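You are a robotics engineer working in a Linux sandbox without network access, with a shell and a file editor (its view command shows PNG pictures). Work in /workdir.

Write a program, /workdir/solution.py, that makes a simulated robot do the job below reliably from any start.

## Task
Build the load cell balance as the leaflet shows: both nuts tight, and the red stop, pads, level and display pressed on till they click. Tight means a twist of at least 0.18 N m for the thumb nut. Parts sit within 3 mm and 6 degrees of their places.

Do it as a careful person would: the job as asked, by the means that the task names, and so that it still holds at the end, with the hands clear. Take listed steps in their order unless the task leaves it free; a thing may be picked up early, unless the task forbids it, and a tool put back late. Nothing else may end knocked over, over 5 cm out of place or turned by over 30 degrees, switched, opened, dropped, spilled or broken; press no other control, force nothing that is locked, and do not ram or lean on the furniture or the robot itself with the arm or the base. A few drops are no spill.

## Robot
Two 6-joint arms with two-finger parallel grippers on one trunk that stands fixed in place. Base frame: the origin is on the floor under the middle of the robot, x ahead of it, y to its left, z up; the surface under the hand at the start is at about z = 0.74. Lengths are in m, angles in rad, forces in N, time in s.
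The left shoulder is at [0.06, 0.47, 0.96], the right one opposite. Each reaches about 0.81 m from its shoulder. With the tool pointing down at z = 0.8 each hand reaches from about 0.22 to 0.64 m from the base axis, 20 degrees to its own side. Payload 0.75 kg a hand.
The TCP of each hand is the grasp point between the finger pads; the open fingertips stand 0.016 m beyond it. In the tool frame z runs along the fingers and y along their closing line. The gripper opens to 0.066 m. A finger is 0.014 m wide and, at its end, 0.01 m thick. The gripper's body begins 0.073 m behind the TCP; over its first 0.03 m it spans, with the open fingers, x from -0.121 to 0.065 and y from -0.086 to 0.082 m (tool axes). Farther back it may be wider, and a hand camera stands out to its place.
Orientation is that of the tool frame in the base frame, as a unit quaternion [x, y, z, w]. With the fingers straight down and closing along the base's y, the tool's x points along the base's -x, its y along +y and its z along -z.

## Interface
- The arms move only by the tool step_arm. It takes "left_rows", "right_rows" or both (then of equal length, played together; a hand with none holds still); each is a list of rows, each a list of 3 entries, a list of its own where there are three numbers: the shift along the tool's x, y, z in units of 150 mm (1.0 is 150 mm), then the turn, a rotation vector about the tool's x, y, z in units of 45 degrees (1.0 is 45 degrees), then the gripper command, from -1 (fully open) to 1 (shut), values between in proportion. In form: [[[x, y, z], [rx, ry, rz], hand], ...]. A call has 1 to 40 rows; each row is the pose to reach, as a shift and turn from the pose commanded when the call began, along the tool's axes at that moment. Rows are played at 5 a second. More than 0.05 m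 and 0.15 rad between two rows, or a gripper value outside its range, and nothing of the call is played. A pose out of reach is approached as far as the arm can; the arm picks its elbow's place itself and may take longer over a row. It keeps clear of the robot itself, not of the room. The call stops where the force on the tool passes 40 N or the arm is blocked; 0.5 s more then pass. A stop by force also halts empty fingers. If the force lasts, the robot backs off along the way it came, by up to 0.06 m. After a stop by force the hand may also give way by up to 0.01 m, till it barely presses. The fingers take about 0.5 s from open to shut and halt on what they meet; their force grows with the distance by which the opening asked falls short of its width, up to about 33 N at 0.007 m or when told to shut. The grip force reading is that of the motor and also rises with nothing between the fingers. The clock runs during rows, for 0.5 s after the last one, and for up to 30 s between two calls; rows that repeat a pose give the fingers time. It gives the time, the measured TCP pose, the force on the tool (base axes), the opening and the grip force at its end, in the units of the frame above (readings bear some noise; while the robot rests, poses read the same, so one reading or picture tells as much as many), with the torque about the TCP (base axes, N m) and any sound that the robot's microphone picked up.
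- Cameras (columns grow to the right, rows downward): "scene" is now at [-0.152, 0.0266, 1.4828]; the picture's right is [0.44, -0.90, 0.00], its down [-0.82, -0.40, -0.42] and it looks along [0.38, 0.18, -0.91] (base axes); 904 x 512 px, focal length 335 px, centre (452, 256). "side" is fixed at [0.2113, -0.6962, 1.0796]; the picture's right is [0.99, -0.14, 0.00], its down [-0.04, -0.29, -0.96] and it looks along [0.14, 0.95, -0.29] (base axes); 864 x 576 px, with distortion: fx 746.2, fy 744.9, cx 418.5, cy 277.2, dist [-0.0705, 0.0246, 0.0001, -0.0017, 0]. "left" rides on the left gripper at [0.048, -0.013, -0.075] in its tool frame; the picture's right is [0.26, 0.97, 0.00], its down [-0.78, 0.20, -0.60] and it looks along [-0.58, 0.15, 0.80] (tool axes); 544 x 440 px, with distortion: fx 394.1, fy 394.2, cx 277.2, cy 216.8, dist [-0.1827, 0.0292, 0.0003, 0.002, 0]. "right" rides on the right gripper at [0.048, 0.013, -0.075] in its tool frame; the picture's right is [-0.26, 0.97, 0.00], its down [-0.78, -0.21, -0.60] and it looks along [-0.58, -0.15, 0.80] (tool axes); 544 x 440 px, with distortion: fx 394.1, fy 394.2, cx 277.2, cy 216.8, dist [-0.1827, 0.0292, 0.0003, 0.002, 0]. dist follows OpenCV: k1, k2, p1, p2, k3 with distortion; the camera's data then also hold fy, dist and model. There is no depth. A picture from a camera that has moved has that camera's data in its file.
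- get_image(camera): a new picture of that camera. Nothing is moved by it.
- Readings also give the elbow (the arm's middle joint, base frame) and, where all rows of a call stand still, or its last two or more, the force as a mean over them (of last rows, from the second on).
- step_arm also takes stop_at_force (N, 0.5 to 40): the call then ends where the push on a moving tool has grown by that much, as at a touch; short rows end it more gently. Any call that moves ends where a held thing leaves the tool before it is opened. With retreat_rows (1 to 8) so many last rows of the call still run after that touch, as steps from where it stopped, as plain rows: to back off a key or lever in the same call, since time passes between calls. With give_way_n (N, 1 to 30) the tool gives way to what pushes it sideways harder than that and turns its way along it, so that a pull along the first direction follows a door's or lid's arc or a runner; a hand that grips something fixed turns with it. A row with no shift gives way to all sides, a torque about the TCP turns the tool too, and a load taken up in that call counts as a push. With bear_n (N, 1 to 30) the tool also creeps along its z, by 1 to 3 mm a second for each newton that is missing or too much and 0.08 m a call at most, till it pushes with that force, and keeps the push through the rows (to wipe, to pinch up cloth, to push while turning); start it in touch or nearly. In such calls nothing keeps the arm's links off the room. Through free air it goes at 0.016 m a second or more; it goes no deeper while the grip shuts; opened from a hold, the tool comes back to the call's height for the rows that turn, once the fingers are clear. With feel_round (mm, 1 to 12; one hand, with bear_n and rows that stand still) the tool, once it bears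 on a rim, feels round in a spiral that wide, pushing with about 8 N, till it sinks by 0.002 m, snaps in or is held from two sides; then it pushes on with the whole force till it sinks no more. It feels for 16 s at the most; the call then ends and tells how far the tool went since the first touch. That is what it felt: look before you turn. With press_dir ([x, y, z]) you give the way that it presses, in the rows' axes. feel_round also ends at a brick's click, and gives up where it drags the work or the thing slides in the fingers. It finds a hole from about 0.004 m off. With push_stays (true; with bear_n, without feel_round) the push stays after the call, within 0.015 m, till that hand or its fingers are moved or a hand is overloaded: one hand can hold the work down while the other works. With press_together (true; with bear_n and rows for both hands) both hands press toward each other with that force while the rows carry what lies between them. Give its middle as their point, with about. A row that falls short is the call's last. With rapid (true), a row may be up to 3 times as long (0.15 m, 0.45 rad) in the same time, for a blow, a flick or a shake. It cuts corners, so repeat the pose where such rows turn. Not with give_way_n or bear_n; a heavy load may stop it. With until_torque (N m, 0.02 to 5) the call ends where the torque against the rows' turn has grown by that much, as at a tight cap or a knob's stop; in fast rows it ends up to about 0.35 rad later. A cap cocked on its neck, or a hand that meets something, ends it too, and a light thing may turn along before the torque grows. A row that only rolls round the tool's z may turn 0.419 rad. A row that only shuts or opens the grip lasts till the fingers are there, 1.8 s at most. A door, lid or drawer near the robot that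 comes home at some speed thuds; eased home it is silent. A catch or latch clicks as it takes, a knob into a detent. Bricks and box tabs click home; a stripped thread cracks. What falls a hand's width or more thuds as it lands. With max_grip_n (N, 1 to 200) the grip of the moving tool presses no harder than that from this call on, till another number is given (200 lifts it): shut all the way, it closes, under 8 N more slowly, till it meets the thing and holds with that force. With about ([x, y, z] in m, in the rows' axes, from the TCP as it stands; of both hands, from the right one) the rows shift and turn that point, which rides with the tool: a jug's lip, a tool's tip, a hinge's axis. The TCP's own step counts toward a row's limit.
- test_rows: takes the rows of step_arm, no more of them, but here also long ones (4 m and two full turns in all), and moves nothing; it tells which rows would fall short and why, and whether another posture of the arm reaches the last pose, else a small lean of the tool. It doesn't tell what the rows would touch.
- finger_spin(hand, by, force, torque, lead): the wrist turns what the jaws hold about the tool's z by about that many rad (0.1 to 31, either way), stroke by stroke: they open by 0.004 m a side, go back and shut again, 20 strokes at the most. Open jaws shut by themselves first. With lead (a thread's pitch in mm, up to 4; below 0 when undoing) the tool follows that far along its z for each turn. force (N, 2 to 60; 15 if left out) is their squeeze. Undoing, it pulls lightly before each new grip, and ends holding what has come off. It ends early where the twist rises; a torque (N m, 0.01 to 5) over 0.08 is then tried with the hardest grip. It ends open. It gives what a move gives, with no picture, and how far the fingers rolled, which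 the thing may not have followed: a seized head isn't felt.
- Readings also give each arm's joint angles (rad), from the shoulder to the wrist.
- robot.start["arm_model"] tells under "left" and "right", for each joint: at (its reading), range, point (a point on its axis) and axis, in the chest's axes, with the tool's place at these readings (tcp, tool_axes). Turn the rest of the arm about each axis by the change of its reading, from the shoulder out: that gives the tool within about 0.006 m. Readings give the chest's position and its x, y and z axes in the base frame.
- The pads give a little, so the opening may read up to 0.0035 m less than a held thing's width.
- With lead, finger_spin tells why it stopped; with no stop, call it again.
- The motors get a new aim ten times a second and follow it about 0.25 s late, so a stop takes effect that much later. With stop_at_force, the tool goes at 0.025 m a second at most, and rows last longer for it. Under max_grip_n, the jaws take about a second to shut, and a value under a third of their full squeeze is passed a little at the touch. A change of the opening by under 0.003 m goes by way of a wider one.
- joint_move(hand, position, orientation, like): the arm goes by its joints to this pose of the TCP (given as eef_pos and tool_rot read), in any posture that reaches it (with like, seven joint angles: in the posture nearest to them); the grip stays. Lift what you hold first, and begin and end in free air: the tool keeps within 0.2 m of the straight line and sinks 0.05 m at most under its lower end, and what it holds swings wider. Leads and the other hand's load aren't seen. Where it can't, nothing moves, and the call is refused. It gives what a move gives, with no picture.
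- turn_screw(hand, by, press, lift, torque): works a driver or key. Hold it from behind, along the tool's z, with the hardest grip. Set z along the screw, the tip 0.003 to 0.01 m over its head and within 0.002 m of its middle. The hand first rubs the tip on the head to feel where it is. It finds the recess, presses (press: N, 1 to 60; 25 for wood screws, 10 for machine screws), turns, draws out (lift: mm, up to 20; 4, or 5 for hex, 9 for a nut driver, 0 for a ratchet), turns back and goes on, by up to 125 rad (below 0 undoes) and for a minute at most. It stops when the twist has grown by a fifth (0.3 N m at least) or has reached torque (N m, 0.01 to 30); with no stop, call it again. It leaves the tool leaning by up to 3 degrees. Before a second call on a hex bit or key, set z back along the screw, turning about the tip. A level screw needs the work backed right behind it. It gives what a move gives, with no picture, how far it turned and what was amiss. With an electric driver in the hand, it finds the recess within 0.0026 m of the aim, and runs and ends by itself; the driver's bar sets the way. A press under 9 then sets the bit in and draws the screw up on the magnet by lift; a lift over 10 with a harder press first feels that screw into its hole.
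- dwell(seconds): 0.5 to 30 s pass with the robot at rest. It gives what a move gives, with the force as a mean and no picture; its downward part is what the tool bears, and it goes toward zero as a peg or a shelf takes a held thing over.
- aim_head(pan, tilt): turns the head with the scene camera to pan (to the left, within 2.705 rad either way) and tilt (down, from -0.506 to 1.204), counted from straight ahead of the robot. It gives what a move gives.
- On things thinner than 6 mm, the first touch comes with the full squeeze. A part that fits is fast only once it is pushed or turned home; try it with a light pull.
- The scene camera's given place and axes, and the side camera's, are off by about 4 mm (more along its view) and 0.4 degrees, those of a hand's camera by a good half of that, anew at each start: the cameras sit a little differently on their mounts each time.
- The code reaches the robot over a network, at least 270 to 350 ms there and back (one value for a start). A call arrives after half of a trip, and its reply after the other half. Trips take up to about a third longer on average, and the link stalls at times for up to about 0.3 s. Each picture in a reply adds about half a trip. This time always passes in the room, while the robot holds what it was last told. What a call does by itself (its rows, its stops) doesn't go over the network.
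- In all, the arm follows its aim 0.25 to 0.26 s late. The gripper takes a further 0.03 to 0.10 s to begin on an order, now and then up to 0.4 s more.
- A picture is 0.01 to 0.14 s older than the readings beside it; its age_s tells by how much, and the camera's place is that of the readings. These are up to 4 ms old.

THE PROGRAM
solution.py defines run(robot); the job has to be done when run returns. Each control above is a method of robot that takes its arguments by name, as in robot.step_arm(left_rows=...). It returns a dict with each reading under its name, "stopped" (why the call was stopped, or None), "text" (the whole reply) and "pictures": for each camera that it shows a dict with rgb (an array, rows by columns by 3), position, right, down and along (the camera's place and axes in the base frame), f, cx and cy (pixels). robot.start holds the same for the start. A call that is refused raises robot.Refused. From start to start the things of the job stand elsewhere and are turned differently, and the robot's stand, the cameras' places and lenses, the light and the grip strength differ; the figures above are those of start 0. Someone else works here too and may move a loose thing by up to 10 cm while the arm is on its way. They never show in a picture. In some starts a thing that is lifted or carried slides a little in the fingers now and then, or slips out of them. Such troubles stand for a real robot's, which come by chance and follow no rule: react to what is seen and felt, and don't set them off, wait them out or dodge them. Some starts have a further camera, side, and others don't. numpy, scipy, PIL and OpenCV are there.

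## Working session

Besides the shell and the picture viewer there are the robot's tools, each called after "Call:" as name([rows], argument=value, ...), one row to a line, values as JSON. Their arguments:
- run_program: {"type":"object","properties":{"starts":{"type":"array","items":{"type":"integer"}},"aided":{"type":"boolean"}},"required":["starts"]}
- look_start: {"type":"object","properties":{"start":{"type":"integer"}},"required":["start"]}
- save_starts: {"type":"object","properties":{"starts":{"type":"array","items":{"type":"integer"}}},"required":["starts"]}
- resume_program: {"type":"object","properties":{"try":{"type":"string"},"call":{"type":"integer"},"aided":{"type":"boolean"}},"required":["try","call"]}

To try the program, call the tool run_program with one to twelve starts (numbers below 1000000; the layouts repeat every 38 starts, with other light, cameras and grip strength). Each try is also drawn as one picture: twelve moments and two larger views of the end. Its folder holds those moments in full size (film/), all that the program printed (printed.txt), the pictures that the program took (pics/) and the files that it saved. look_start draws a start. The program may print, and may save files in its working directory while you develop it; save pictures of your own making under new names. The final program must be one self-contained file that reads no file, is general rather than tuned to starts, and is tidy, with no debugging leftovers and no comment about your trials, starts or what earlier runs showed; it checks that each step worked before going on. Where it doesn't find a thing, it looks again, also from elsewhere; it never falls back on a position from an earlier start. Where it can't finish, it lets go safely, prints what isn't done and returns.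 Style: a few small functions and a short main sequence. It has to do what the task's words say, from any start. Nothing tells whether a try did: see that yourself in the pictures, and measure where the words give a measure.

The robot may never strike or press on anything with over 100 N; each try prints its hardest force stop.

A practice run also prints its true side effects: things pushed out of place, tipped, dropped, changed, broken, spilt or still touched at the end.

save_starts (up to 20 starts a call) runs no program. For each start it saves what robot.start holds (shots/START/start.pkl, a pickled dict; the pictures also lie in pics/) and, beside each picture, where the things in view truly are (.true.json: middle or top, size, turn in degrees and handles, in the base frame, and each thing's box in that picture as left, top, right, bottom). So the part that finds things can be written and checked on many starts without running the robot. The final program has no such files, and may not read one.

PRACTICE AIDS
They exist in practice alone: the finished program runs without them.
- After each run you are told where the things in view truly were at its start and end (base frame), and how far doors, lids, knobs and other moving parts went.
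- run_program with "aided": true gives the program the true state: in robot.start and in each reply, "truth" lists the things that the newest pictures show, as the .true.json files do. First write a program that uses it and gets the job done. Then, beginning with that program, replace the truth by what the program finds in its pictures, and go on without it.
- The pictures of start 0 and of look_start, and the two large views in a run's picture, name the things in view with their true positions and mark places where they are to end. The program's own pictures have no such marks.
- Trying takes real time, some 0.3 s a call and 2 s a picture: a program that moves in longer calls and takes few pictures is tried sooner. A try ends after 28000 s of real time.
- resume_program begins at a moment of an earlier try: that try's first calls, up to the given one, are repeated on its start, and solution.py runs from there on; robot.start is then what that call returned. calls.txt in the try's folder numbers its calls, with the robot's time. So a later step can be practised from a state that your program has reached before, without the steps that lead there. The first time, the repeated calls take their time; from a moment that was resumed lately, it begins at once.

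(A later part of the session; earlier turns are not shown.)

Call:
run_program(starts=[95,96,98,99,100,101,104,105,106,107,108,109], aided=true)

```text
start 95: the program ran to its end; ended at 1374 s after 638 calls; force stops 0; side effects: none; picture: runs/031_start95/film.png
truly, at the start (base frame, m): blue spacer middle [0.407, 0.335, 0.746], turned 98.0 degrees; bar load cell middle [0.318, 0.392, 0.765], turned 56.0 degrees; blue spacer middle [0.519, 0.4, 0.746], turned -85.0 degrees; pan carrier middle [0.305, -0.111, 0.748], turned 90.0 degrees; round pan middle [0.491, -0.096, 0.753], turned 157.0 degrees; overload stop middle [0.536, 0.498, 0.746], turned -87.0 degrees; thumb nut middle [0.525, 0.331, 0.747], turned 97.0 degrees; thumb nut middle [0.413, 0.462, 0.747], turned -131.0 degrees; bubble level middle [0.49, 0.247, 0.748], turned 59.0 degrees; display module middle [0.523, 0.107, 0.751], turned -169.0 degrees; pan pad middle [0.63, 0.42, 0.749], turned -4.0 degrees; pan pad middle [0.536, 0.037, 0.749], turned 72.0 degrees; pan pad middle [0.464, 0.336, 0.749], turned 98.0 degrees; pan pad middle [0.441, 0.408, 0.749], turned -21.0 degrees; balance base middle [0.365, 0.13, 0.768], turned -90.0 degrees; yellow tipped slug middle [0.35, -0.31, 0.76], turned 0.0 degrees
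truly, at the end (base frame, m): blue spacer middle [0.386, 0.213, 0.76], turned 90.0 degrees; bar load cell middle [0.386, 0.161, 0.791], turned -90.0 degrees; blue spacer middle [0.385, 0.108, 0.794], turned -90.0 degrees; pan carrier middle [0.385, 0.108, 0.808], turned 90.0 degrees; round pan middle [0.385, 0.109, 0.835], turned -125.0 degrees; overload stop middle [0.386, 0.108, 0.76], turned -132.0 degrees; thumb nut middle [0.386, 0.108, 0.816], turned -119.0 degrees; thumb nut middle [0.386, 0.214, 0.795], turned 153.0 degrees; bubble level middle [0.31, 0.035, 0.762], turned 58.0 degrees; display module middle [0.31, 0.2, 0.765], turned -89.0 degrees; pan pad middle [0.431, 0.108, 0.818], turned -50.0 degrees; pan pad middle [0.385, 0.062, 0.818], turned 72.0 degrees; pan pad middle [0.339, 0.108, 0.818], turned 96.0 degrees; pan pad middle [0.385, 0.154, 0.818], turned -68.0 degrees; check weight body middle [0.385, -0.46, 0.788], turned -90.0 degrees; blue weight case middle [0.3, 0.58, 0.748], turned -84.0 degrees
1374 The balance is built.

start 96: the program ran to its end; ended at 1555 s after 693 calls; force stops 0; side effects: none; picture: runs/031_start96/film.png
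truly, at the start (base frame, m): blue spacer middle [0.435, 0.299, 0.746], turned 20.0 degrees; bar load cell middle [0.362, 0.433, 0.765], turned -21.0 degrees; blue spacer middle [0.669, 0.38, 0.746], turned 124.0 degrees; pan carrier middle [0.395, -0.172, 0.748], turned -27.0 degrees; round pan middle [0.559, -0.137, 0.753], turned -1.0 degrees; overload stop middle [0.555, 0.254, 0.746], turned -62.0 degrees; thumb nut middle [0.301, 0.238, 0.747], turned -20.0 degrees; thumb nut middle [0.497, 0.447, 0.747], turned -108.0 degrees; bubble level middle [0.569, 0.359, 0.748], turned -138.0 degrees; display module middle [0.555, 0.021, 0.751], turned 99.0 degrees; pan pad middle [0.51, 0.233, 0.749], turned 78.0 degrees; pan pad middle [0.58, 0.202, 0.749], turned 6.0 degrees; pan pad middle [0.62, 0.282, 0.749], turned 117.0 degrees; pan pad middle [0.294, 0.196, 0.749], turned 12.0 degrees; red weight tin middle [0.445, 0.535, 0.748], turned -102.0 degrees; white load cell carton middle [0.535, 0.528, 0.748], turned -94.0 degrees
truly, at the end (base frame, m): blue spacer middle [0.437, 0.163, 0.76], turned -90.0 degrees; bar load cell middle [0.437, 0.111, 0.791], turned -90.0 degrees; blue spacer middle [0.437, 0.057, 0.794], turned 89.0 degrees; pan carrier middle [0.437, 0.057, 0.808], turned 89.0 degrees; round pan middle [0.436, 0.057, 0.835], turned 0.0 degrees; overload stop middle [0.437, 0.057, 0.76], turned -32.0 degrees; thumb nut middle [0.437, 0.163, 0.795], turned -44.0 degrees; thumb nut middle [0.437, 0.058, 0.816], turned 104.0 degrees; bubble level middle [0.36, -0.015, 0.762], turned 177.0 degrees; display module middle [0.361, 0.15, 0.765], turned -90.0 degrees; pan pad middle [0.483, 0.057, 0.818], turned 2.0 degrees; pan pad middle [0.437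, 0.103, 0.818], turned -161.0 degrees; pan pad middle [0.391, 0.058, 0.818], turned 130.0 degrees; pan pad middle [0.436, 0.011, 0.818], turned -4.0 degrees; check weight body middle [0.435, -0.51, 0.788], turned -90.0 degrees; blue weight case middle [0.35, 0.53, 0.748], turned -84.0 degrees
1555 The balance is built.

start 98: the program ran to its end; ended at 2005 s after 941 calls; force stops 0; side effects: none; picture: runs/031_start98/film.png
truly, at the start (base frame, m): blue spacer middle [0.517, 0.329, 0.746], turned 148.0 degrees; bar load cell middle [0.393, 0.259, 0.765], turned -93.0 degrees; blue spacer middle [0.497, 0.235, 0.746], turned 36.0 degrees; pan carrier middle [0.394, -0.307, 0.748], turned -4.0 degrees; round pan middle [0.586, -0.181, 0.753], turned 93.0 degrees; overload stop middle [0.711, 0.365, 0.746], turned 63.0 degrees; thumb nut middle [0.345, 0.12, 0.747], turned 123.0 degrees; thumb nut middle [0.576, 0.28, 0.747], turned -64.0 degrees; bubble level middle [0.695, 0.309, 0.748], turned -101.0 degrees; display module middle [0.619, -0.056, 0.751], turned -52.0 degrees; pan pad middle [0.519, 0.434, 0.749], turned -123.0 degrees; pan pad middle [0.619, 0.291, 0.749], turned -120.0 degrees; pan pad middle [0.592, 0.154, 0.749], turned -29.0 degrees; pan pad middle [0.575, 0.008, 0.749], turned 19.0 degrees; balance base middle [0.465, 0.03, 0.768], turned -90.0 degrees
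truly, at the end (base frame, m): blue spacer middle [0.487, 0.112, 0.76], turned 90.0 degrees; bar load cell middle [0.487, 0.059, 0.791], turned -90.0 degrees; blue spacer middle [0.487, 0.007, 0.794], turned -90.0 degrees; pan carrier middle [0.487, 0.006, 0.808], turned 90.0 degrees; round pan middle [0.586, -0.181, 0.753], turned 93.0 degrees; overload stop middle [0.487, 0.006, 0.76], turned 34.0 degrees; thumb nut middle [0.486, 0.112, 0.795], turned 63.0 degrees; thumb nut middle [0.487, 0.006, 0.816], turned -119.0 degrees; bubble level middle [0.41, -0.066, 0.762], turned -130.0 degrees; display module middle [0.64, -0.038, 0.751], turned -56.0 degrees; pan pad middle [0.533, 0.006, 0.818], turned -138.0 degrees; pan pad middle [0.487, 0.052, 0.818], turned -180.0 degrees; pan pad middle [0.486, -0.04, 0.818], turned -44.0 degrees; pan pad middle [0.441, 0.006, 0.818], turned 22.0 degrees; green tipped slug middle [0.405, -0.41, 0.76], turned 0.0 degrees; blue weight case middle [0.4, 0.48, 0.748], turned -84.0 degrees
1913 display: something is in the way beside the display
1924 display: no display is to be seen within reach
1924 display: no display is to be seen within reach
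1977 display: something is in the way beside the display
1988 display: no display is to be seen within reach
1988 display: no display is to be seen within reach
1988 display: no display is to be seen within reach
1988 Not done: display, pan

start 99: the program ran to its end; ended at 1504 s after 697 calls; force stops 0; side effects: none; picture: runs/031_start99/film.png
truly, at the start (base frame, m): blue spacer middle [0.516, 0.39, 0.746], turned -175.0 degrees; bar load cell middle [0.347, 0.37, 0.765], turned -127.0 degrees; blue spacer middle [0.642, 0.291, 0.746], turned -172.0 degrees; pan carrier middle [0.373, -0.206, 0.748], turned 70.0 degrees; round pan middle [0.548, -0.185, 0.753], turned -80.0 degrees; overload stop middle [0.434, 0.259, 0.746], turned 28.0 degrees; thumb nut middle [0.557, 0.172, 0.747], turned 123.0 degrees; thumb nut middle [0.435, 0.477, 0.747], turned -26.0 degrees; bubble level middle [0.45, 0.319, 0.748], turned -63.0 degrees; display module middle [0.571, 0.062, 0.751], turned 99.0 degrees; pan pad middle [0.557, 0.244, 0.749], turned -142.0 degrees; pan pad middle [0.584, 0.386, 0.749], turned -17.0 degrees; pan pad middle [0.511, 0.242, 0.749], turned 115.0 degrees; pan pad middle [0.653, 0.412, 0.749], turned -109.0 degrees; red weight tin middle [0.445, 0.535, 0.748], turned -102.0 degrees; blue weight case middle [0.35, 0.53, 0.748], turned -84.0 degrees
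truly, at the end (base frame, m): blue spacer middle [0.437, 0.163, 0.76], turned 90.0 degrees; bar load cell middle [0.436, 0.111, 0.791], turned -90.0 degrees; blue spacer middle [0.437, 0.058, 0.794], turned 90.0 degrees; pan carrier middle [0.436, 0.058, 0.808], turned 90.0 degrees; round pan middle [0.435, 0.058, 0.835], turned -7.0 degrees; overload stop middle [0.437, 0.058, 0.76], turned 13.0 degrees; thumb nut middle [0.436, 0.058, 0.816], turned 53.0 degrees; thumb nut middle [0.436, 0.164, 0.795], turned -33.0 degrees; bubble level middle [0.36, -0.015, 0.762], turned -106.0 degrees; display module middle [0.36, 0.15, 0.765], turned -90.0 degrees; pan pad middle [0.39, 0.058, 0.818], turned -141.0 degrees; pan pad middle [0.436, 0.012, 0.818], turned -47.0 degrees; pan pad middle [0.437, 0.104, 0.818], turned 85.0 degrees; pan pad middle [0.482, 0.058, 0.818], turned 176.0 degrees; check weight body middle [0.435, -0.51, 0.788], turned -90.0 degrees; blue weight case middle [0.35, 0.53, 0.748], turned -84.0 degrees
1503 The balance is built.

start 100: the program ran to its end; ended at 1754 s after 789 calls; force stops 0; side effects: none; picture: runs/031_start100/film.png
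truly, at the start (base frame, m): blue spacer middle [0.381, 0.275, 0.746], turned -17.0 degrees; bar load cell middle [0.411, 0.348, 0.765], turned 2.0 degrees; blue spacer middle [0.409, 0.173, 0.746], turned -142.0 degrees; pan carrier middle [0.363, -0.323, 0.748], turned 96.0 degrees; round pan middle [0.549, -0.279, 0.753], turned 26.0 degrees; overload stop middle [0.584, 0.047, 0.746], turned -106.0 degrees; thumb nut middle [0.535, 0.174, 0.747], turned -96.0 degrees; thumb nut middle [0.509, 0.262, 0.747], turned 108.0 degrees; bubble level middle [0.562, 0.113, 0.748], turned -145.0 degrees; display module middle [0.59, -0.125, 0.751], turned -110.0 degrees; pan pad middle [0.587, 0.196, 0.749], turned 27.0 degrees; pan pad middle [0.464, 0.187, 0.749], turned -83.0 degrees; pan pad middle [0.532, 0.039, 0.749], turned -109.0 degrees; pan pad middle [0.435, 0.252, 0.749], turned -68.0 degrees; balance base middle [0.415, -0.02, 0.768], turned -90.0 degrees; blue weight case middle [0.35, 0.43, 0.748], turned -84.0 degrees
truly, at the end (base frame, m): blue spacer middle [0.437, 0.063, 0.76], turned -90.0 degrees; bar load cell middle [0.437, 0.011, 0.791], turned -90.0 degrees; blue spacer middle [0.437, -0.042, 0.794], turned 90.0 degrees; pan carrier middle [0.436, -0.042, 0.808], turned 90.0 degrees; round pan middle [0.436, -0.041, 0.835], turned 51.0 degrees; overload stop middle [0.437, -0.042, 0.76], turned -135.0 degrees; thumb nut middle [0.436, -0.042, 0.816], turned -74.0 degrees; thumb nut middle [0.437, 0.064, 0.795], turned 61.0 degrees; bubble level middle [0.36, -0.115, 0.762], turned -145.0 degrees; display module middle [0.361, 0.05, 0.765], turned -90.0 degrees; pan pad middle [0.436, -0.088, 0.818], turned 38.0 degrees; pan pad middle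 [0.39, -0.042, 0.818], turned -84.0 degrees; pan pad middle [0.482, -0.042, 0.818], turned -75.0 degrees; pan pad middle [0.437, 0.004, 0.818], turned -98.0 degrees; green tipped slug middle [0.355, -0.46, 0.76], turned 0.0 degrees; yellow tipped slug middle [0.4, -0.46, 0.76], turned 0.0 degrees
1754 The balance is built.

start 101: the program ran to its end; ended at 1678 s after 741 calls; force stops 0; side effects: none; picture: runs/031_start101/film.png
truly, at the start (base frame, m): blue spacer middle [0.537, 0.247, 0.746], turned -52.0 degrees; bar load cell middle [0.537, 0.432, 0.765], turned -175.0 degrees; blue spacer middle [0.551, 0.126, 0.746], turned -170.0 degrees; pan carrier middle [0.366, -0.184, 0.748], turned 167.0 degrees; round pan middle [0.535, -0.172, 0.753], turned 10.0 degrees; overload stop middle [0.33, 0.338, 0.746], turned -38.0 degrees; thumb nut middle [0.288, 0.029, 0.747], turned -101.0 degrees; thumb nut middle [0.536, 0.311, 0.747], turned 77.0 degrees; bubble level middle [0.607, 0.224, 0.748], turned 23.0 degrees; display module middle [0.559, 0.027, 0.751], turned -175.0 degrees; pan pad middle [0.313, 0.271, 0.749], turned -142.0 degrees; pan pad middle [0.58, 0.168, 0.749], turned 25.0 degrees; pan pad middle [0.579, -0.05, 0.749], turned -3.0 degrees; pan pad middle [0.619, 0.092, 0.749], turned 91.0 degrees; balance base middle [0.415, 0.08, 0.768], turned -90.0 degrees; yellow tipped slug middle [0.4, -0.36, 0.76], turned 0.0 degrees
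truly, at the end (base frame, m): blue spacer middle [0.436, 0.164, 0.76], turned -90.0 degrees; bar load cell middle [0.436, 0.111, 0.791], turned -90.0 degrees; blue spacer middle [0.437, 0.058, 0.794], turned 90.0 degrees; pan carrier middle [0.437, 0.058, 0.808], turned -89.0 degrees; round pan middle [0.438, 0.059, 0.835], turned 93.0 degrees; overload stop middle [0.436, 0.058, 0.76], turned -54.0 degrees; thumb nut middle [0.437, 0.058, 0.816], turned -155.0 degrees; thumb nut middle [0.435, 0.164, 0.795], turned 12.0 degrees; bubble level middle [0.36, -0.014, 0.762], turned 37.0 degrees; display module middle [0.36, 0.151, 0.765], turned -89.0 degrees; pan pad middle [0.437, 0.012, 0.818], turned -142.0 degrees; pan pad middle [0.483, 0.058, 0.818], turned 40.0 degrees; pan pad middle [0.436, 0.104, 0.818], turned -34.0 degrees; pan pad middle [0.391, 0.057, 0.818], turned 121.0 degrees; check weight body middle [0.435, -0.51, 0.788], turned -90.0 degrees; blue weight case middle [0.35, 0.53, 0.748], turned -84.0 degrees
144 first spacer: the spacer is not where it seemed to be
1678 The balance is built.

start 104: the program ran to its end; ended at 1783 s after 788 calls; force stops 0; side effects: none; picture: runs/031_start104/film.png
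truly, at the start (base frame, m): blue spacer middle [0.564, 0.444, 0.746], turned 19.0 degrees; bar load cell middle [0.358, 0.402, 0.765], turned -102.0 degrees; blue spacer middle [0.312, 0.247, 0.746], turned -96.0 degrees; pan carrier middle [0.351, -0.166, 0.748], turned 82.0 degrees; round pan middle [0.517, -0.146, 0.753], turned -23.0 degrees; overload stop middle [0.462, 0.43, 0.746], turned 143.0 degrees; thumb nut middle [0.54, 0.255, 0.747], turned 167.0 degrees; thumb nut middle [0.584, -0.002, 0.747], turned 146.0 degrees; bubble level middle [0.582, 0.191, 0.748], turned -25.0 degrees; display module middle [0.607, 0.071, 0.751], turned 39.0 degrees; pan pad middle [0.483, 0.296, 0.749], turned 86.0 degrees; pan pad middle [0.459, 0.35, 0.749], turned -173.0 degrees; pan pad middle [0.298, -0.036, 0.749], turned -123.0 degrees; pan pad middle [0.581, 0.248, 0.749], turned -32.0 degrees; balance base middle [0.415, 0.08, 0.768], turned -90.0 degrees; blue weight case middle [0.35, 0.53, 0.748], turned -84.0 degrees
truly, at the end (base frame, m): blue spacer middle [0.437, 0.057, 0.794], turned -91.0 degrees; bar load cell middle [0.437, 0.11, 0.791], turned -90.0 degrees; blue spacer middle [0.437, 0.162, 0.76], turned -90.0 degrees; pan carrier middle [0.437, 0.057, 0.808], turned -91.0 degrees; round pan middle [0.435, 0.058, 0.835], turned 42.0 degrees; overload stop middle [0.437, 0.057, 0.76], turned 115.0 degrees; thumb nut middle [0.436, 0.163, 0.795], turned 120.0 degrees; thumb nut middle [0.436, 0.057, 0.816], turned 84.0 degrees; bubble level middle [0.36, -0.016, 0.762], turned -10.0 degrees; display module middle [0.36, 0.149, 0.765], turned -90.0 degrees; pan pad middle [0.483, 0.056, 0.818], turned 56.0 degrees; pan pad middle [0.436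, 0.011, 0.818], turned 157.0 degrees; pan pad middle [0.437, 0.103, 0.818], turned -152.0 degrees; pan pad middle [0.391, 0.057, 0.818], turned 0.0 degrees; check weight body middle [0.435, -0.51, 0.788], turned -90.0 degrees; blue weight case middle [0.35, 0.53, 0.748], turned -84.0 degrees
710 carrier: the carrier is not where it seemed to be
1783 The balance is built.

start 105: the program ran to its end; ended at 1671 s after 753 calls; force stops 0; side effects: none; picture: runs/031_start105/film.png
truly, at the start (base frame, m): blue spacer middle [0.592, 0.339, 0.746], turned 71.0 degrees; bar load cell middle [0.349, 0.342, 0.765], turned -130.0 degrees; blue spacer middle [0.486, 0.273, 0.746], turned 70.0 degrees; pan carrier middle [0.293, -0.178, 0.748], turned -165.0 degrees; round pan middle [0.472, -0.191, 0.753], turned 29.0 degrees; overload stop middle [0.535, 0.25, 0.746], turned 163.0 degrees; thumb nut middle [0.522, 0.205, 0.747], turned -87.0 degrees; thumb nut middle [0.242, 0.209, 0.747], turned 31.0 degrees; bubble level middle [0.592, 0.411, 0.748], turned -164.0 degrees; display module middle [0.536, 0.119, 0.751], turned -155.0 degrees; pan pad middle [0.506, 0.058, 0.749], turned -17.0 degrees; pan pad middle [0.494, 0.408, 0.749], turned -31.0 degrees; pan pad middle [0.39, -0.073, 0.749], turned -66.0 degrees; pan pad middle [0.521, 0.014, 0.749], turned 33.0 degrees; balance base middle [0.365, 0.08, 0.768], turned -90.0 degrees; yellow tipped slug middle [0.35, -0.36, 0.76], turned 0.0 degrees
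truly, at the end (base frame, m): blue spacer middle [0.387, 0.058, 0.794], turned 90.0 degrees; bar load cell middle [0.387, 0.111, 0.791], turned -90.0 degrees; blue spacer middle [0.387, 0.164, 0.76], turned -90.0 degrees; pan carrier middle [0.386, 0.058, 0.808], turned -90.0 degrees; round pan middle [0.386, 0.057, 0.835], turned 78.0 degrees; overload stop middle [0.387, 0.058, 0.76], turned 58.0 degrees; thumb nut middle [0.387, 0.058, 0.816], turned -14.0 degrees; thumb nut middle [0.387, 0.164, 0.795], turned 9.0 degrees; bubble level middle [0.31, -0.014, 0.762], turned 108.0 degrees; display module middle [0.311, 0.151, 0.765], turned -90.0 degrees; pan pad middle [0.386, 0.012, 0.818], turned -18.0 degrees; pan pad middle [0.387, 0.104, 0.818], turned -93.0 degrees; pan pad middle [0.34, 0.058, 0.818], turned -127.0 degrees; pan pad middle [0.432, 0.057, 0.818], turned 31.0 degrees; check weight body middle [0.385, -0.51, 0.788], turned -90.0 degrees; blue weight case middle [0.3, 0.53, 0.748], turned -84.0 degrees
1524 display: the display does not go on
1671 The balance is built.

start 106: the program ran to its end; ended at 1625 s after 766 calls; force stops 0; side effects: none; picture: runs/031_start106/film.png
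truly, at the start (base frame, m): blue spacer middle [0.444, 0.458, 0.746], turned -131.0 degrees; bar load cell middle [0.359, 0.358, 0.765], turned 67.0 degrees; blue spacer middle [0.581, 0.419, 0.746], turned 0.0 degrees; pan carrier middle [0.435, -0.224, 0.748], turned 55.0 degrees; round pan middle [0.6, -0.161, 0.753], turned -178.0 degrees; overload stop middle [0.602, 0.084, 0.746], turned 78.0 degrees; thumb nut middle [0.452, 0.344, 0.747], turned 149.0 degrees; thumb nut middle [0.617, 0.254, 0.747], turned 175.0 degrees; bubble level middle [0.668, 0.4, 0.748], turned 32.0 degrees; display module middle [0.53, 0.301, 0.751], turned -11.0 degrees; pan pad middle [0.43, 0.397, 0.749], turned 139.0 degrees; pan pad middle [0.655, 0.174, 0.749], turned -18.0 degrees; pan pad middle [0.592, 0.303, 0.749], turned -19.0 degrees; pan pad middle [0.595, 0.347, 0.749], turned 26.0 degrees; balance base middle [0.465, 0.08, 0.768], turned -90.0 degrees; blue weight case middle [0.4, 0.53, 0.748], turned -84.0 degrees
truly, at the end (base frame, m): blue spacer middle [0.485, 0.059, 0.794], turned 90.0 degrees; bar load cell middle [0.485, 0.111, 0.791], turned -89.0 degrees; blue spacer middle [0.485, 0.164, 0.76], turned -89.0 degrees; pan carrier middle [0.485, 0.059, 0.808], turned 90.0 degrees; round pan middle [0.485, 0.059, 0.835], turned -113.0 degrees; overload stop middle [0.486, 0.058, 0.76], turned 59.0 degrees; thumb nut middle [0.484, 0.164, 0.795], turned 102.0 degrees; thumb nut middle [0.485, 0.058, 0.816], turned 171.0 degrees; bubble level middle [0.41, -0.015, 0.762], turned -49.0 degrees; display module middle [0.409, 0.15, 0.765], turned -89.0 degrees; pan pad middle [0.485, 0.105, 0.818], turned 91.0 degrees; pan pad middle [0.531, 0.059, 0.818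], turned -31.0 degrees; pan pad middle [0.485, 0.013, 0.818], turned -50.0 degrees; pan pad middle [0.439, 0.059, 0.818], turned 26.0 degrees; check weight body middle [0.485, -0.51, 0.788], turned -90.0 degrees; green tipped slug middle [0.405, -0.36, 0.76], turned 0.0 degrees
1625 The balance is built.

start 107: the program ran to its end; ended at 1406 s after 634 calls; force stops 0; side effects: none; picture: runs/031_start107/film.png
truly, at the start (base frame, m): blue spacer middle [0.571, 0.191, 0.746], turned -70.0 degrees; bar load cell middle [0.385, 0.221, 0.765], turned -73.0 degrees; blue spacer middle [0.507, 0.248, 0.746], turned -53.0 degrees; pan carrier middle [0.358, -0.229, 0.748], turned -100.0 degrees; round pan middle [0.53, -0.261, 0.753], turned 122.0 degrees; overload stop middle [0.317, 0.29, 0.746], turned 111.0 degrees; thumb nut middle [0.644, 0.298, 0.747], turned -59.0 degrees; thumb nut middle [0.563, 0.122, 0.747], turned 8.0 degrees; bubble level middle [0.335, 0.342, 0.748], turned 144.0 degrees; display module middle [0.571, -0.112, 0.751], turned -62.0 degrees; pan pad middle [0.535, -0.029, 0.749], turned -31.0 degrees; pan pad middle [0.323, 0.216, 0.749], turned 135.0 degrees; pan pad middle [0.298, -0.111, 0.749], turned -32.0 degrees; pan pad middle [0.634, -0.025, 0.749], turned 3.0 degrees; balance base middle [0.415, -0.02, 0.768], turned -90.0 degrees; blue weight case middle [0.35, 0.43, 0.748], turned -84.0 degrees
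truly, at the end (base frame, m): blue spacer middle [0.427, 0.067, 0.76], turned -88.0 degrees; bar load cell middle [0.428, 0.015, 0.791], turned -88.0 degrees; blue spacer middle [0.429, -0.038, 0.794], turned -88.0 degrees; pan carrier middle [0.43, -0.039, 0.808], turned -88.0 degrees; round pan middle [0.53, -0.261, 0.753], turned 122.0 degrees; overload stop middle [0.432, -0.038, 0.76], turned 40.0 degrees; thumb nut middle [0.427, 0.068, 0.795], turned -118.0 degrees; thumb nut middle [0.43, -0.038, 0.816], turned 31.0 degrees; bubble level middle [0.335, 0.342, 0.748], turned 144.0 degrees; display module middle [0.571, -0.112, 0.751], turned -62.0 degrees; pan pad middle [0.431, -0.085, 0.818], turned -32.0 degrees; pan pad middle [0.429, 0.007, 0.818], turned 118.0 degrees; pan pad middle [0.384, -0.04, 0.818], turned -4.0 degrees; pan pad middle [0.634, -0.025, 0.749], turned 3.0 degrees; green tipped slug middle [0.355, -0.46, 0.76], turned 0.0 degrees; yellow tipped slug middle [0.4, -0.46, 0.76], turned 0.0 degrees
141 first spacer: the spacer is not where it seemed to be
1359 pad 4: no pad is to be seen within reach
1369 pad 4: no pad is to be seen within reach
1369 pad 4: no pad is to be seen within reach
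1369 pad 4: no pad is to be seen within reach
1369 pad 4: no pad is to be seen within reach
1369 pad 4: no pad is to be seen within reach
1369 pad 4: no pad is to be seen within reach
1369 Not done: pad 4, level, display, pan

start 108: the program ran to its end; ended at 938 s after 366 calls; force stops 0; side effects: none; picture: runs/031_start108/film.png
truly, at the start (base frame, m): blue spacer middle [0.33, 0.188, 0.746], turned 10.0 degrees; bar load cell middle [0.402, 0.295, 0.765], turned -165.0 degrees; blue spacer middle [0.571, 0.005, 0.746], turned -144.0 degrees; pan carrier middle [0.354, -0.191, 0.748], turned -72.0 degrees; round pan middle [0.528, -0.242, 0.753], turned -12.0 degrees; overload stop middle [0.525, 0.121, 0.746], turned -83.0 degrees; thumb nut middle [0.287, 0.279, 0.747], turned -3.0 degrees; thumb nut middle [0.633, 0.162, 0.747], turned 79.0 degrees; bubble level middle [0.506, 0.404, 0.748], turned 91.0 degrees; display module middle [0.545, -0.085, 0.751], turned -90.0 degrees; pan pad middle [0.287, 0.041, 0.749], turned 165.0 degrees; pan pad middle [0.488, 0.201, 0.749], turned -172.0 degrees; pan pad middle [0.617, 0.216, 0.749], turned 97.0 degrees; pan pad middle [0.626, 0.018, 0.749], turned -176.0 degrees; balance base middle [0.415, 0.03, 0.768], turned -90.0 degrees; blue weight case middle [0.35, 0.48, 0.748], turned -84.0 degrees
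truly, at the end (base frame, m): blue spacer middle [0.436, 0.113, 0.76], turned 90.0 degrees; bar load cell middle [0.437, 0.06, 0.791], turned -89.0 degrees; blue spacer middle [0.369, 0.039, 0.777], turned -112.0 degrees; pan carrier middle [0.354, -0.191, 0.748], turned -72.0 degrees; round pan middle [0.528, -0.242, 0.753], turned -12.0 degrees; overload stop middle [0.436, 0.008, 0.76], turned -127.0 degrees; thumb nut middle [0.436, 0.114, 0.795], turned -37.0 degrees; thumb nut middle [0.633, 0.162, 0.747], turned 79.0 degrees; bubble level middle [0.506, 0.404, 0.748], turned 91.0 degrees; display module middle [0.545, -0.085, 0.751], turned -90.0 degrees; pan pad middle [0.287, 0.041, 0.749], turned 165.0 degrees; pan pad middle [0.488, 0.201, 0.749], turned -172.0 degrees; pan pad middle [0.617, 0.216, 0.749], turned 97.0 degrees; pan pad middle [0.626, 0.018, 0.749], turned -176.0 degrees; green tipped slug middle [0.355, -0.41, 0.76], turned 0.0 degrees; check weight body middle [0.435, -0.56, 0.788], turned -90.0 degrees
644 second spacer: the spacer is not to be seen in the fingers
664 second spacer: the second spacer is not to be seen on its seat
690 second spacer: the spacer is not where it seemed to be
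733 second spacer: the spacer is not where it seemed to be
780 second spacer: the spacer is not where it seemed to be
854 second spacer: the spacer is not where it seemed to be
928 second spacer: the spacer is not where it seemed to be
938 Not done: second spacer, carrier, second nut, pad 1, pad 2, pad 3, pad 4, level, display, pan

start 109: the program ran to its end; ended at 1548 s after 695 calls; force stops 0; side effects: none; picture: runs/031_start109/film.png
truly, at the start (base frame, m): blue spacer middle [0.506, 0.291, 0.746], turned 22.0 degrees; bar load cell middle [0.387, 0.324, 0.765], turned -102.0 degrees; blue spacer middle [0.612, 0.166, 0.746], turned 53.0 degrees; pan carrier middle [0.359, -0.183, 0.748], turned -80.0 degrees; round pan middle [0.592, -0.195, 0.753], turned -2.0 degrees; overload stop middle [0.634, 0.037, 0.746], turned 16.0 degrees; thumb nut middle [0.477, 0.448, 0.747], turned 154.0 degrees; thumb nut middle [0.642, 0.416, 0.747], turned -15.0 degrees; bubble level middle [0.646, 0.285, 0.748], turned 177.0 degrees; display module middle [0.56, 0.007, 0.751], turned -101.0 degrees; pan pad middle [0.585, 0.443, 0.749], turned 8.0 degrees; pan pad middle [0.526, 0.355, 0.749], turned 178.0 degrees; pan pad middle [0.484, -0.15, 0.749], turned -173.0 degrees; pan pad middle [0.575, 0.109, 0.749], turned 167.0 degrees; balance base middle [0.415, 0.08, 0.768], turned -90.0 degrees; red weight tin middle [0.445, 0.535, 0.748], turned -102.0 degrees
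truly, at the end (base frame, m): blue spacer middle [0.437, 0.163, 0.76], turned -90.0 degrees; bar load cell middle [0.437, 0.11, 0.791], turned -90.0 degrees; blue spacer middle [0.437, 0.057, 0.794], turned 90.0 degrees; pan carrier middle [0.436, 0.056, 0.808], turned -90.0 degrees; round pan middle [0.436, 0.056, 0.835], turned 61.0 degrees; overload stop middle [0.437, 0.057, 0.76], turned -26.0 degrees; thumb nut middle [0.437, 0.163, 0.795], turned 61.0 degrees; thumb nut middle [0.437, 0.057, 0.816], turned -113.0 degrees; bubble level middle [0.36, -0.015, 0.762], turned -168.0 degrees; display module middle [0.361, 0.15, 0.765], turned -90.0 degrees; pan pad middle [0.39, 0.056, 0.818], turned -21.0 degrees; pan pad middle [0.436, 0.102, 0.818], turned 134.0 degrees; pan pad middle [0.436, 0.01, 0.818], turned -143.0 degrees; pan pad middle [0.482, 0.056, 0.818], turned 168.0 degrees; check weight body middle [0.435, -0.51, 0.788], turned -90.0 degrees; blue weight case middle [0.35, 0.53, 0.748], turned -84.0 degrees
1548 The balance is built.
```

```bash
cd /workdir; python3 dev/land.py 031; n=$(grep -n "kept first nut" runs/031_start108/log.txt | cut -d: -f1); sed -n "$n,+75p" runs/031_start108/log.txt | cut -c1-170 | grep -v "found \(pan\|pad\|level\|display\|carrier\|thumb\)"
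```

```text
left free 93 hover [ 0.03 -0.    0.32] [0.56 0.34 1.15] land [ 0.17 -0.15  0.46] [0.45 0.48 0.7 ]
left touch 63 hover [0.08 0.13 0.36] [0.37 0.38 0.87] land [ 0.52 -0.63  2.77] [0.65 0.58 1.14]
right free 19 hover [0.4  0.28 0.29] [0.99 0.79 1.24] land [0.   0.06 0.17] [0.67 0.46 0.91]
right touch 13 hover [ 0.48 -0.2   0.62] [0.77 0.62 1.14] land [0.55 0.38 2.24] [1.08 0.48 0.7 ]
red stop [1, 1, 1, 1, 1, 1, 1, 1, 1, 1, 1, 2]
first spacer [1, 1, 1, 1, 1, 1, 1, 1, 1, 1, 1, 1]
load cell [1, 1, 1, 1, 1, 1, 1, 1, 1, 1, 1, 1]
first nut [1, 1, 1, 1, 1, 1, 1, 1, 1, 1, 1, 2]
second spacer [1, 1, 1, 1, 1, 1, 1, 1, 1, 1, 3]
carrier [1, 1, 1, 1, 1, 1, 1, 1, 1, 2, 5]
second nut [1, 1, 1, 1, 1, 1, 1, 1, 1, 1, 2]
pad [1, 1, 1, 1, 1, 1, 1, 1, 1, 1, 1, 1, 1, 1, 1, 1, 1, 1, 1, 1, 1, 1, 1, 1, 1, 1, 1, 1, 1, 1, 1, 1, 1, 1, 1, 1, 1, 1, 1, 1, 1, 2, 2]
level [1, 1, 1, 1, 1, 1, 1, 1, 3, 4]
display [1, 2, 2, 3, 3, 3, 3, 4, 7]
pan [1, 1, 1, 1, 1, 1, 1, 1, 1]
kept first nut t=588.2 cpu 42
  second spacer spacer left 40 0 46 [561.   7.]
  [63] sight 0.89 101 [ 0.3 -1.7  0.3] [0. 0. 4.]
  [64] sight 0.88 100 [-0.2 -0.2  0.1] [0. 0. 1.]
  over [  2.28  -0.64 -24.96]
  grip 45.3 46 [ 2.07 -1.1   0.28]
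  [65] held 0.77 66 [-1.1 -0.6  0. ] [ 4.  2. -8.]
  staging [335.65  10.79 754.  ]
  second spacer spacer left 15 0 26 [336.  11.]
  [66] sight 0.95 108 [-1.2  0.9 -0.1] [ 0. -0.  4.]
  [67] sight 0.88 100 [-0.3 -0.   0.1] [ 0. -0.  1.]
  over [ -0.08  -0.36 -27.28]
  grip 25.8 26 [-1.04  0.6  -0.49]
  [68] held 0.71 62 [-0.8 -0.5 -0.2] [ 5. -3.  5.]
  [69] held 0.00 0 [ 0. -0.  0.] [-0.  0.  0.]
!! second spacer: the spacer is not to be seen in the fingers
  [70] plate True 0.93 121 [-0.8 -0.2 -0.3] [1. 1. 1.]
  [71] built 0.13 9 [ 0.2  0.2 -0. ] [-0. -0. -1.]
  [72] plate True 0.92 122 [ 0.3  0.1 -0.1] [ 2.  0. -0.]
  [73] built 0.21 10 [ 0.5  0.6 -0.1] [-0.  0.  1.]
  [74] plate True 0.93 91 [-0.3 -0.2 -0.3] [ 2. -0.  1.]
  [75] built 0.08 3 [-0.2  0.5  0.1] [-0.  0. -3.]
  [76] plate True 0.95 181 [ 0.2  0.3 -0.2] [-1. -0. -2.]
  [77] built 0.21 10 [ 0.   0.1 -0. ] [-0.  0.  2.]
!! second spacer: the second spacer is not to be seen on its seat
  found spacer 0.44 [374.  46. 754.] 162
  second spacer spacer left 15 0 26 [374.  46.]
  [78] sight 0.30 34 [-8.4  3.8  0.1] [ -0.   0. -67.]
!! second spacer: the spacer is not where it seemed to be
  found spacer 0.43 [366.  22. 754.] 66
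  second spacer spacer right 20 0 26 [366.  22.]
  [79] sight 0.37 42 [21.4 11.7 -0.1] [ -0.   0. -89.]
!! second spacer: the spacer is not where it seemed to be
  found spacer 0.52 [374.  17. 754.] 126
  second spacer spacer left 25 0 26 [374.  17.]
  [80] sight 0.29 33 [-0.9 -5.7  0.2] [  0.   0. 262.]
!! second spacer: the spacer is not where it seemed to be
  found spacer 0.74 [362.  56. 754.] 84
  second spacer spacer right 20 0 26 [362.  56.]
  [81] sight 0.41 47 [ 0.2 -2.5 -0.4] [   0.    0. -244.]
```

```bash
cd /workdir; n=$(grep -n "kept level" runs/031_start98/log.txt | cut -d: -f1); sed -n "$n,+45p" runs/031_start98/log.txt | cut -c1-170; cat dev/notes.py
```

```text
kept level t=1874.4 cpu 106
  display display right 35 0 64 [609. -47.]
  [194] sight 0.89 162 [-1.5  0.4  0.4] [   1.    1. 3072.]
  display display right 30 0 64 [610. -48.]
  [195] sight 0.90 163 [ 0.1  0.7 -0.6] [-0. -0.  0.]
  [196] sight 0.83 146 [-0.3 -0.4  0.7] [-0. -0.  2.]
  over [  0.4   -3.79 -24.67]
!! display: something is in the way beside the display
  found pan 0.99 [ 585. -170.  740.] 0
  found display 0.97 [615. -38. 740.] 126
!! display: no display is to be seen within reach
  found pan 0.99 [ 585. -173.  740.] 0
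  found display 0.97 [615. -38. 740.] 126
!! display: no display is to be seen within reach
  found pan 0.99 [ 588. -170.  740.] 0
  found display 0.98 [618. -38. 740.] 132
  display display right 40 0 64 [618. -38.]
  [197] sight 0.90 164 [-1.8  1.7  0.8] [  -0.    3. 3042.]
  display display right 40 0 64 [618. -40.]
  [198] sight 0.88 161 [ 0.3 -0.1 -0. ] [ 1. -0. -3.]
  [199] sight 0.79 143 [-0.1  0.5 -0.2] [2. 0. 7.]
  over [  1.36  -2.72 -23.36]
!! display: something is in the way beside the display
  found pan 0.99 [ 585. -173.  740.] 0
  found display 0.97 [624. -29. 740.] 126
!! display: no display is to be seen within reach
  found pan 0.99 [ 588. -170.  740.] 0
  found display 0.95 [627. -29. 740.] 126
!! display: no display is to be seen within reach
  found pan 0.99 [ 585. -173.  740.] 0
  found display 0.98 [624. -29. 740.] 126
!! display: no display is to be seen within reach
kept display t=1987.8 cpu 148
!! Not done: display, pan
from viz import *
K={k.name:k for k in (STOP,SPACER,CELL,NUT,CARRIER,PAD,LEVEL,DISPLAY,PAN,BASE)}
def notes(run):
    f=open(f'/workdir/runs/{run}/notes.pkl','rb'); out=[]
    while True:
        try: out.append(pickle.load(f))
        except Exception: return out
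def view(d):
    return vof(dict(d,image=cv2.imdecode(d['jpg'],1),free=cv2.imdecode(d['free'],0)))
def pic(d,label='',crop=300,scale=1.4):
    v=view(d); k=K[d['kind']]; u=v.project(apply(d['fit'],k.corners.mean(0)))
    im=draw(v,[(k.shape,d['fit'])],scale=2,crop=(u,crop) if crop else None)
    im=cv2.resize(im,None,fx=scale/2,fy=scale/2,interpolation=cv2.INTER_AREA)
    cv2.putText(im,'%s %s %.2f %d'%(label,d['tag'],d['share'],d['hits']),(4,14),0,0.45,(0,255,255),1,cv2.LINE_AA); return im
if __name__=='__main__':
    ims=[]; crop=int(sys.argv[1])
    for a in sys.argv[2:]:
        run,ids=a.split(':'); r,s=run.split('/'); N=notes('%03d_start%s'%(int(r),s))
        ims+=[pic(N[int(i)],run+':'+i,crop,420/crop if crop else 0.8) for i in ids.split(',')]
    cols=min(len(ims),3 if len(ims)<=9 else 4)
    while len(ims)%cols: ims.append(ims[0]*0)
    cv2.imwrite('/tmp/n.png',np.vstack([np.hstack(ims[i:i+cols]) for i in range(0,len(ims),cols)]))
```

```bash
cd /workdir; dev/py dev/notes.py 0 31/108:67,68,69,70,76,78; cp /tmp/n.png /tmp/n1.png; dev/py dev/notes.py 0 31/98:195,196,199; cat dev/mvs.py; dev/py dev/mvs.py 031_start98 1890 1914
```

```text
import pickle,sys,numpy as np
np.set_printoptions(precision=1,suppress=True,linewidth=200)
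def load(p):
    f=open(p,'rb');o=[]
    while 1:
        try:o.append(pickle.load(f))
        except EOFError:return o
M=load('/workdir/runs/%s/moves.pkl'%sys.argv[1]); t0,t1=map(float,sys.argv[2:4]); last={}
f=lambda v:' '.join('%5.1f'%x for x in v*1000)
for m in M:
    p=last.get(m['side'])
    if t0<m['t']<t1 and p: print('%4.0f'%m['t'],m['side'][0],'%-16s'%'/'.join(w[:6] for w in m['who'][1:3]),'dc',f(np.clip(m['command']-p['command'],-.099,.099)),'| dq',f(np.clip(m['q']-p['q'],-.099,.099)),'| c-q',f(m['command']-m['q']),'|',(m['lag'][:,[0,1,2,4]].T.ravel()*1000).round().astype(int))
    last[m['side']]=m
1894 r travel/approa    dc  21.8  45.0 -99.0 -99.0  99.0  99.0 | dq  24.5  48.3 -99.0 -99.0  99.0  99.0 | c-q   4.9 -12.3 -24.4   3.9   6.2   3.8 | [ -2   2 -17 -11 -13  -2  -1   2]
1898 r move/approa      dc   4.0  99.0 -99.0  -5.7  99.0   6.1 | dq   4.3  99.0 -99.0 -10.0  99.0   8.5 | c-q   4.6 -10.4  -9.1   8.3  -4.0   1.5 | [ -2   2 -17 -11 -13  -2  -1   2]
1901 r creep/settle     dc   2.5   5.5  -1.3  -6.6  -0.6   3.4 | dq   0.2   8.2  -7.6  -3.2   2.8  -2.0 | c-q   6.8 -13.1  -2.8   4.9  -7.4   6.8 | [ -2   3 -17 -11 -11  -2  -1   0]
1903 r creep/settle     dc   1.4   2.4  -3.9  -4.4   0.2   3.0 | dq   1.2  -0.1   3.7  -6.3  -9.2   5.7 | c-q   7.0 -10.7 -10.3   6.8   2.0   4.1 | [ -2   3 -17 -12 -11  -2  -3   0]
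1905 r creep/settle     dc   1.7  -0.1   3.7  -6.3  -2.0   3.6 | dq   2.6   1.6  -1.3  -5.7   1.2   1.7 | c-q   6.2 -12.4  -5.4   6.2  -1.2   6.1 | [ -2   4 -17 -11 -11  -2  -1   0]
1908 r creep/settle     dc   1.5 -52.4  -1.3  -5.7   5.7   3.6 | dq   2.7 -13.8   6.4  -5.9  -0.6   7.2 | c-q   5.0 -51.0 -13.1   6.5   5.1   2.4 | [ -2   4 -17 -12 -11  -2  -1   0]
1911 r creep/settle     dc -11.2  48.9  -3.1  27.5  -2.0 -19.9 | dq  -9.1   8.0  -3.5  29.0   5.1 -19.3 | c-q   2.9 -10.1 -12.6   5.0  -2.0   1.8 | [ -2   4 -13 -12 -11  -2  -1   1]
1913 r move/pick        dc   6.6  99.0 -99.0  -1.2  52.8   7.6 | dq   2.8  99.0 -99.0  -4.2  53.0  12.0 | c-q   6.8   3.6  -4.2   8.0  -2.2  -2.6 | [ -1   4 -13 -11 -12  -2  -1   0]
```

View /tmp/n1.png

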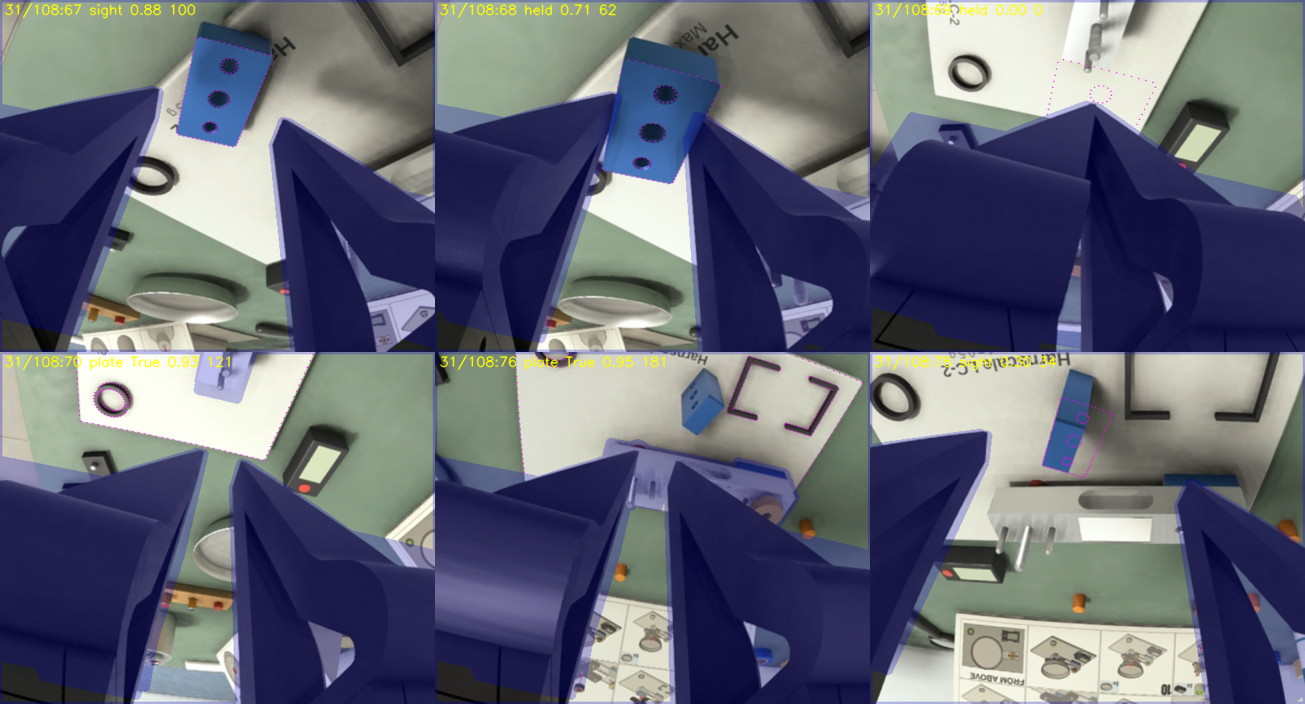

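View /tmp/n.png

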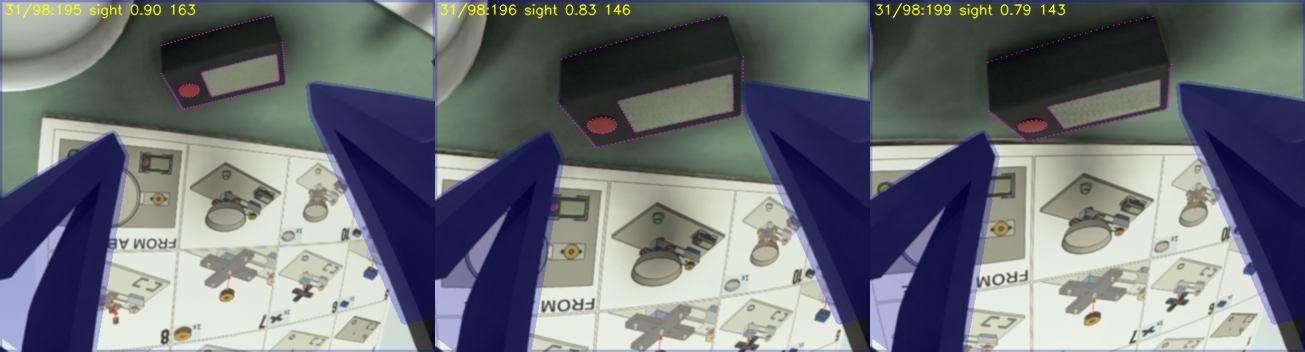

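```bash
cd /workdir; grep -l "left the tool\|not to be seen in the fingers\|has slid" runs/0[123]*/log.txt | tr '\n' ' '; echo; grep -h -c "held wide" runs/028*/log.txt runs/031*/log.txt | tr '\n' ' '; echo; grep "held wide" runs/028*/log.txt runs/031*/log.txt | cut -c6-140 | head -40; grep -i "thud\|heard" runs/02[5-8]*/log.txt runs/031*/log.txt | grep -v "snap" | cut -c1-200 | head -20
```

```text
runs/018_start0/log.txt runs/018_start27/log.txt runs/018_start30/log.txt runs/019_start3/log.txt runs/019_start64/log.txt runs/025_start0/log.txt runs/025_start64/log.txt runs/028_start91/log.txt runs/028_start92/log.txt runs/029_start82/log.txt runs/031_start108/log.txt runs/031_start98/log.txt 
5 1 6 7 1 0 1 1 6 4 2 0 3 1 1 4 2 0 0 1 1 0 1 0 
028_start78/log.txt:  [13] held wide 1.00 21 [ 0.9  0.3 -2. ] [ 6. 36. -0.]
028_start78/log.txt:  [32] held wide 0.77 76 [ 0.7 -0.2 -4.5] [ -7. -45.   1.]
028_start78/log.txt:  [131] held wide 0.94 17 [-0.8  0.1  1.6] [ 26. -13.   3.]
028_start78/log.txt:  [134] held wide 1.00 24 [-0.6 -0.2  2.3] [-2.  4.  0.]
028_start78/log.txt:  [145] held wide 1.00 21 [-2.7 -0.1  3.1] [ 38. -27.   8.]
028_start80/log.txt:  [135] held wide 1.00 21 [-1.4 -0.6  1.8] [-5. -2. -2.]
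028_start81/log.txt:  [13] held wide 1.00 21 [ 1.4 -0.1 -1.9] [-5. -7. -1.]
028_start81/log.txt:  [89] held wide 0.66 87 [0.8 0.1 2.7] [   3. -133.    7.]
028_start81/log.txt:  [193] held wide 0.92 23 [-0.2 -0.2  0.6] [-108.  -55.  -14.]
028_start81/log.txt:  [213] held wide 0.95 20 [ 0.6 -0.3  2.3] [-79.   6.  -6.]
028_start81/log.txt:  [224] held wide 0.96 26 [-0.8 -0.5  0.7] [ 20. -36.  -1.]
028_start81/log.txt:  [227] held wide 0.95 20 [-0.5 -2.2  3.7] [-89.  21. -12.]
028_start82/log.txt:  [92] held wide 0.73 97 [ 0.2 -0.2  0.2] [-28.   1.  -4.]
028_start82/log.txt:  [177] held wide 0.96 24 [-0.5 -0.1  3. ] [ -5. -17.   0.]
028_start82/log.txt:  [196] held wide 1.00 24 [-2.8  0.7  1.6] [ 45. 135.   3.]
028_start82/log.txt:  [201] held wide 0.94 17 [-1.   0.4  2.7] [-38. -40.  -0.]
028_start82/log.txt:  [204] held wide 1.00 16 [ 0.5 -2.2  1.5] [-41. -18.   0.]
028_start82/log.txt:  [234] held wide 0.95 21 [-0.2  2.   1.8] [25. -0.  0.]
028_start82/log.txt:  [249] held wide 0.96 24 [-0.   2.1  1.1] [153. -10.   2.]
028_start83/log.txt:  [171] held wide 0.94 47 [-1.2  0.8  0.2] [47. 73.  0.]
028_start87/log.txt:  [12] held wide 1.00 19 [ 0.6  1.5 -0.7] [ 12. -47.  -2.]
028_start88/log.txt:  [172] held wide 0.82 130 [  1.7   0.2 -12. ] [-13.  -7.  -6.]
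028_start91/log.txt:  [157] held wide 1.00 21 [-1.5 -0.7  2.6] [ -2. -15.  -1.]
028_start91/log.txt:  [181] held wide 1.00 23 [-0.9 -1.   1.8] [  9. -35.   0.]
028_start91/log.txt:  [205] held wide 0.96 22 [0.5 1.  3. ] [22. -4.  2.]
028_start91/log.txt:  [229] held wide 1.00 21 [0.2 1.3 3.7] [ 5. -6.  1.]
028_start91/log.txt:  [253] held wide 0.96 23 [0.2 1.3 2.6] [44. -2.  3.]
028_start91/log.txt:  [277] held wide 0.96 22 [0.5 1.3 3.4] [ 6.  1. -1.]
028_start92/log.txt:  [146] held wide 0.78 51 [-2.2  0.2  0.6] [ 6. 76.  0.]
028_start92/log.txt:  [149] held wide 0.83 53 [-0.9 -0.1  0.2] [-4. 83. -0.]
028_start92/log.txt:  [166] held wide 0.81 52 [-0.9  1.1  0.1] [36. 47.  0.]
028_start92/log.txt:  [245] held wide 1.00 22 [-1.  -0.3  1.2] [30.  6.  4.]
028_start93/log.txt:  [164] held wide 0.96 46 [-0.9 -0.2  0.1] [-31.  54.  -4.]
028_start93/log.txt:  [166] held wide 0.94 46 [-1.4 -0.1  0.2] [-7. 74. -2.]
031_start100/log.txt:  [12] held wide 0.95 19 [-0.7  0.6  2.2] [-33. -32.  -0.]
031_start100/log.txt:  [143] held wide 0.96 25 [1.9 1.3 2.4] [ -2. -38.  10.]
031_start100/log.txt:  [154] held wide 0.90 19 [-0.2  0.4  3. ] [-39. -22.   0.]
031_start101/log.txt:  [143] held wide 1.00 19 [-0.4 -2.2  1.4] [ -3. -16.  -4.]
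031_start104/log.txt:  [66] held wide 0.66 60 [ 1.2  0.3 -1.3] [3. 5. 6.]
031_start105/log.txt:  [32] held wide 0.78 81 [ 1.1  0.2 -7. ] [  6. -58.   1.]
runs/025_start3/log.txt:    ['heard: pop']
runs/025_start3/log.txt:    ['heard: pop']
runs/025_start52/log.txt:    ['heard: pop']
runs/028_start83/log.txt:    ['heard: pop']
runs/028_start93/log.txt:    ['heard: pop']
runs/031_start106/log.txt:    ['heard: pop']
```

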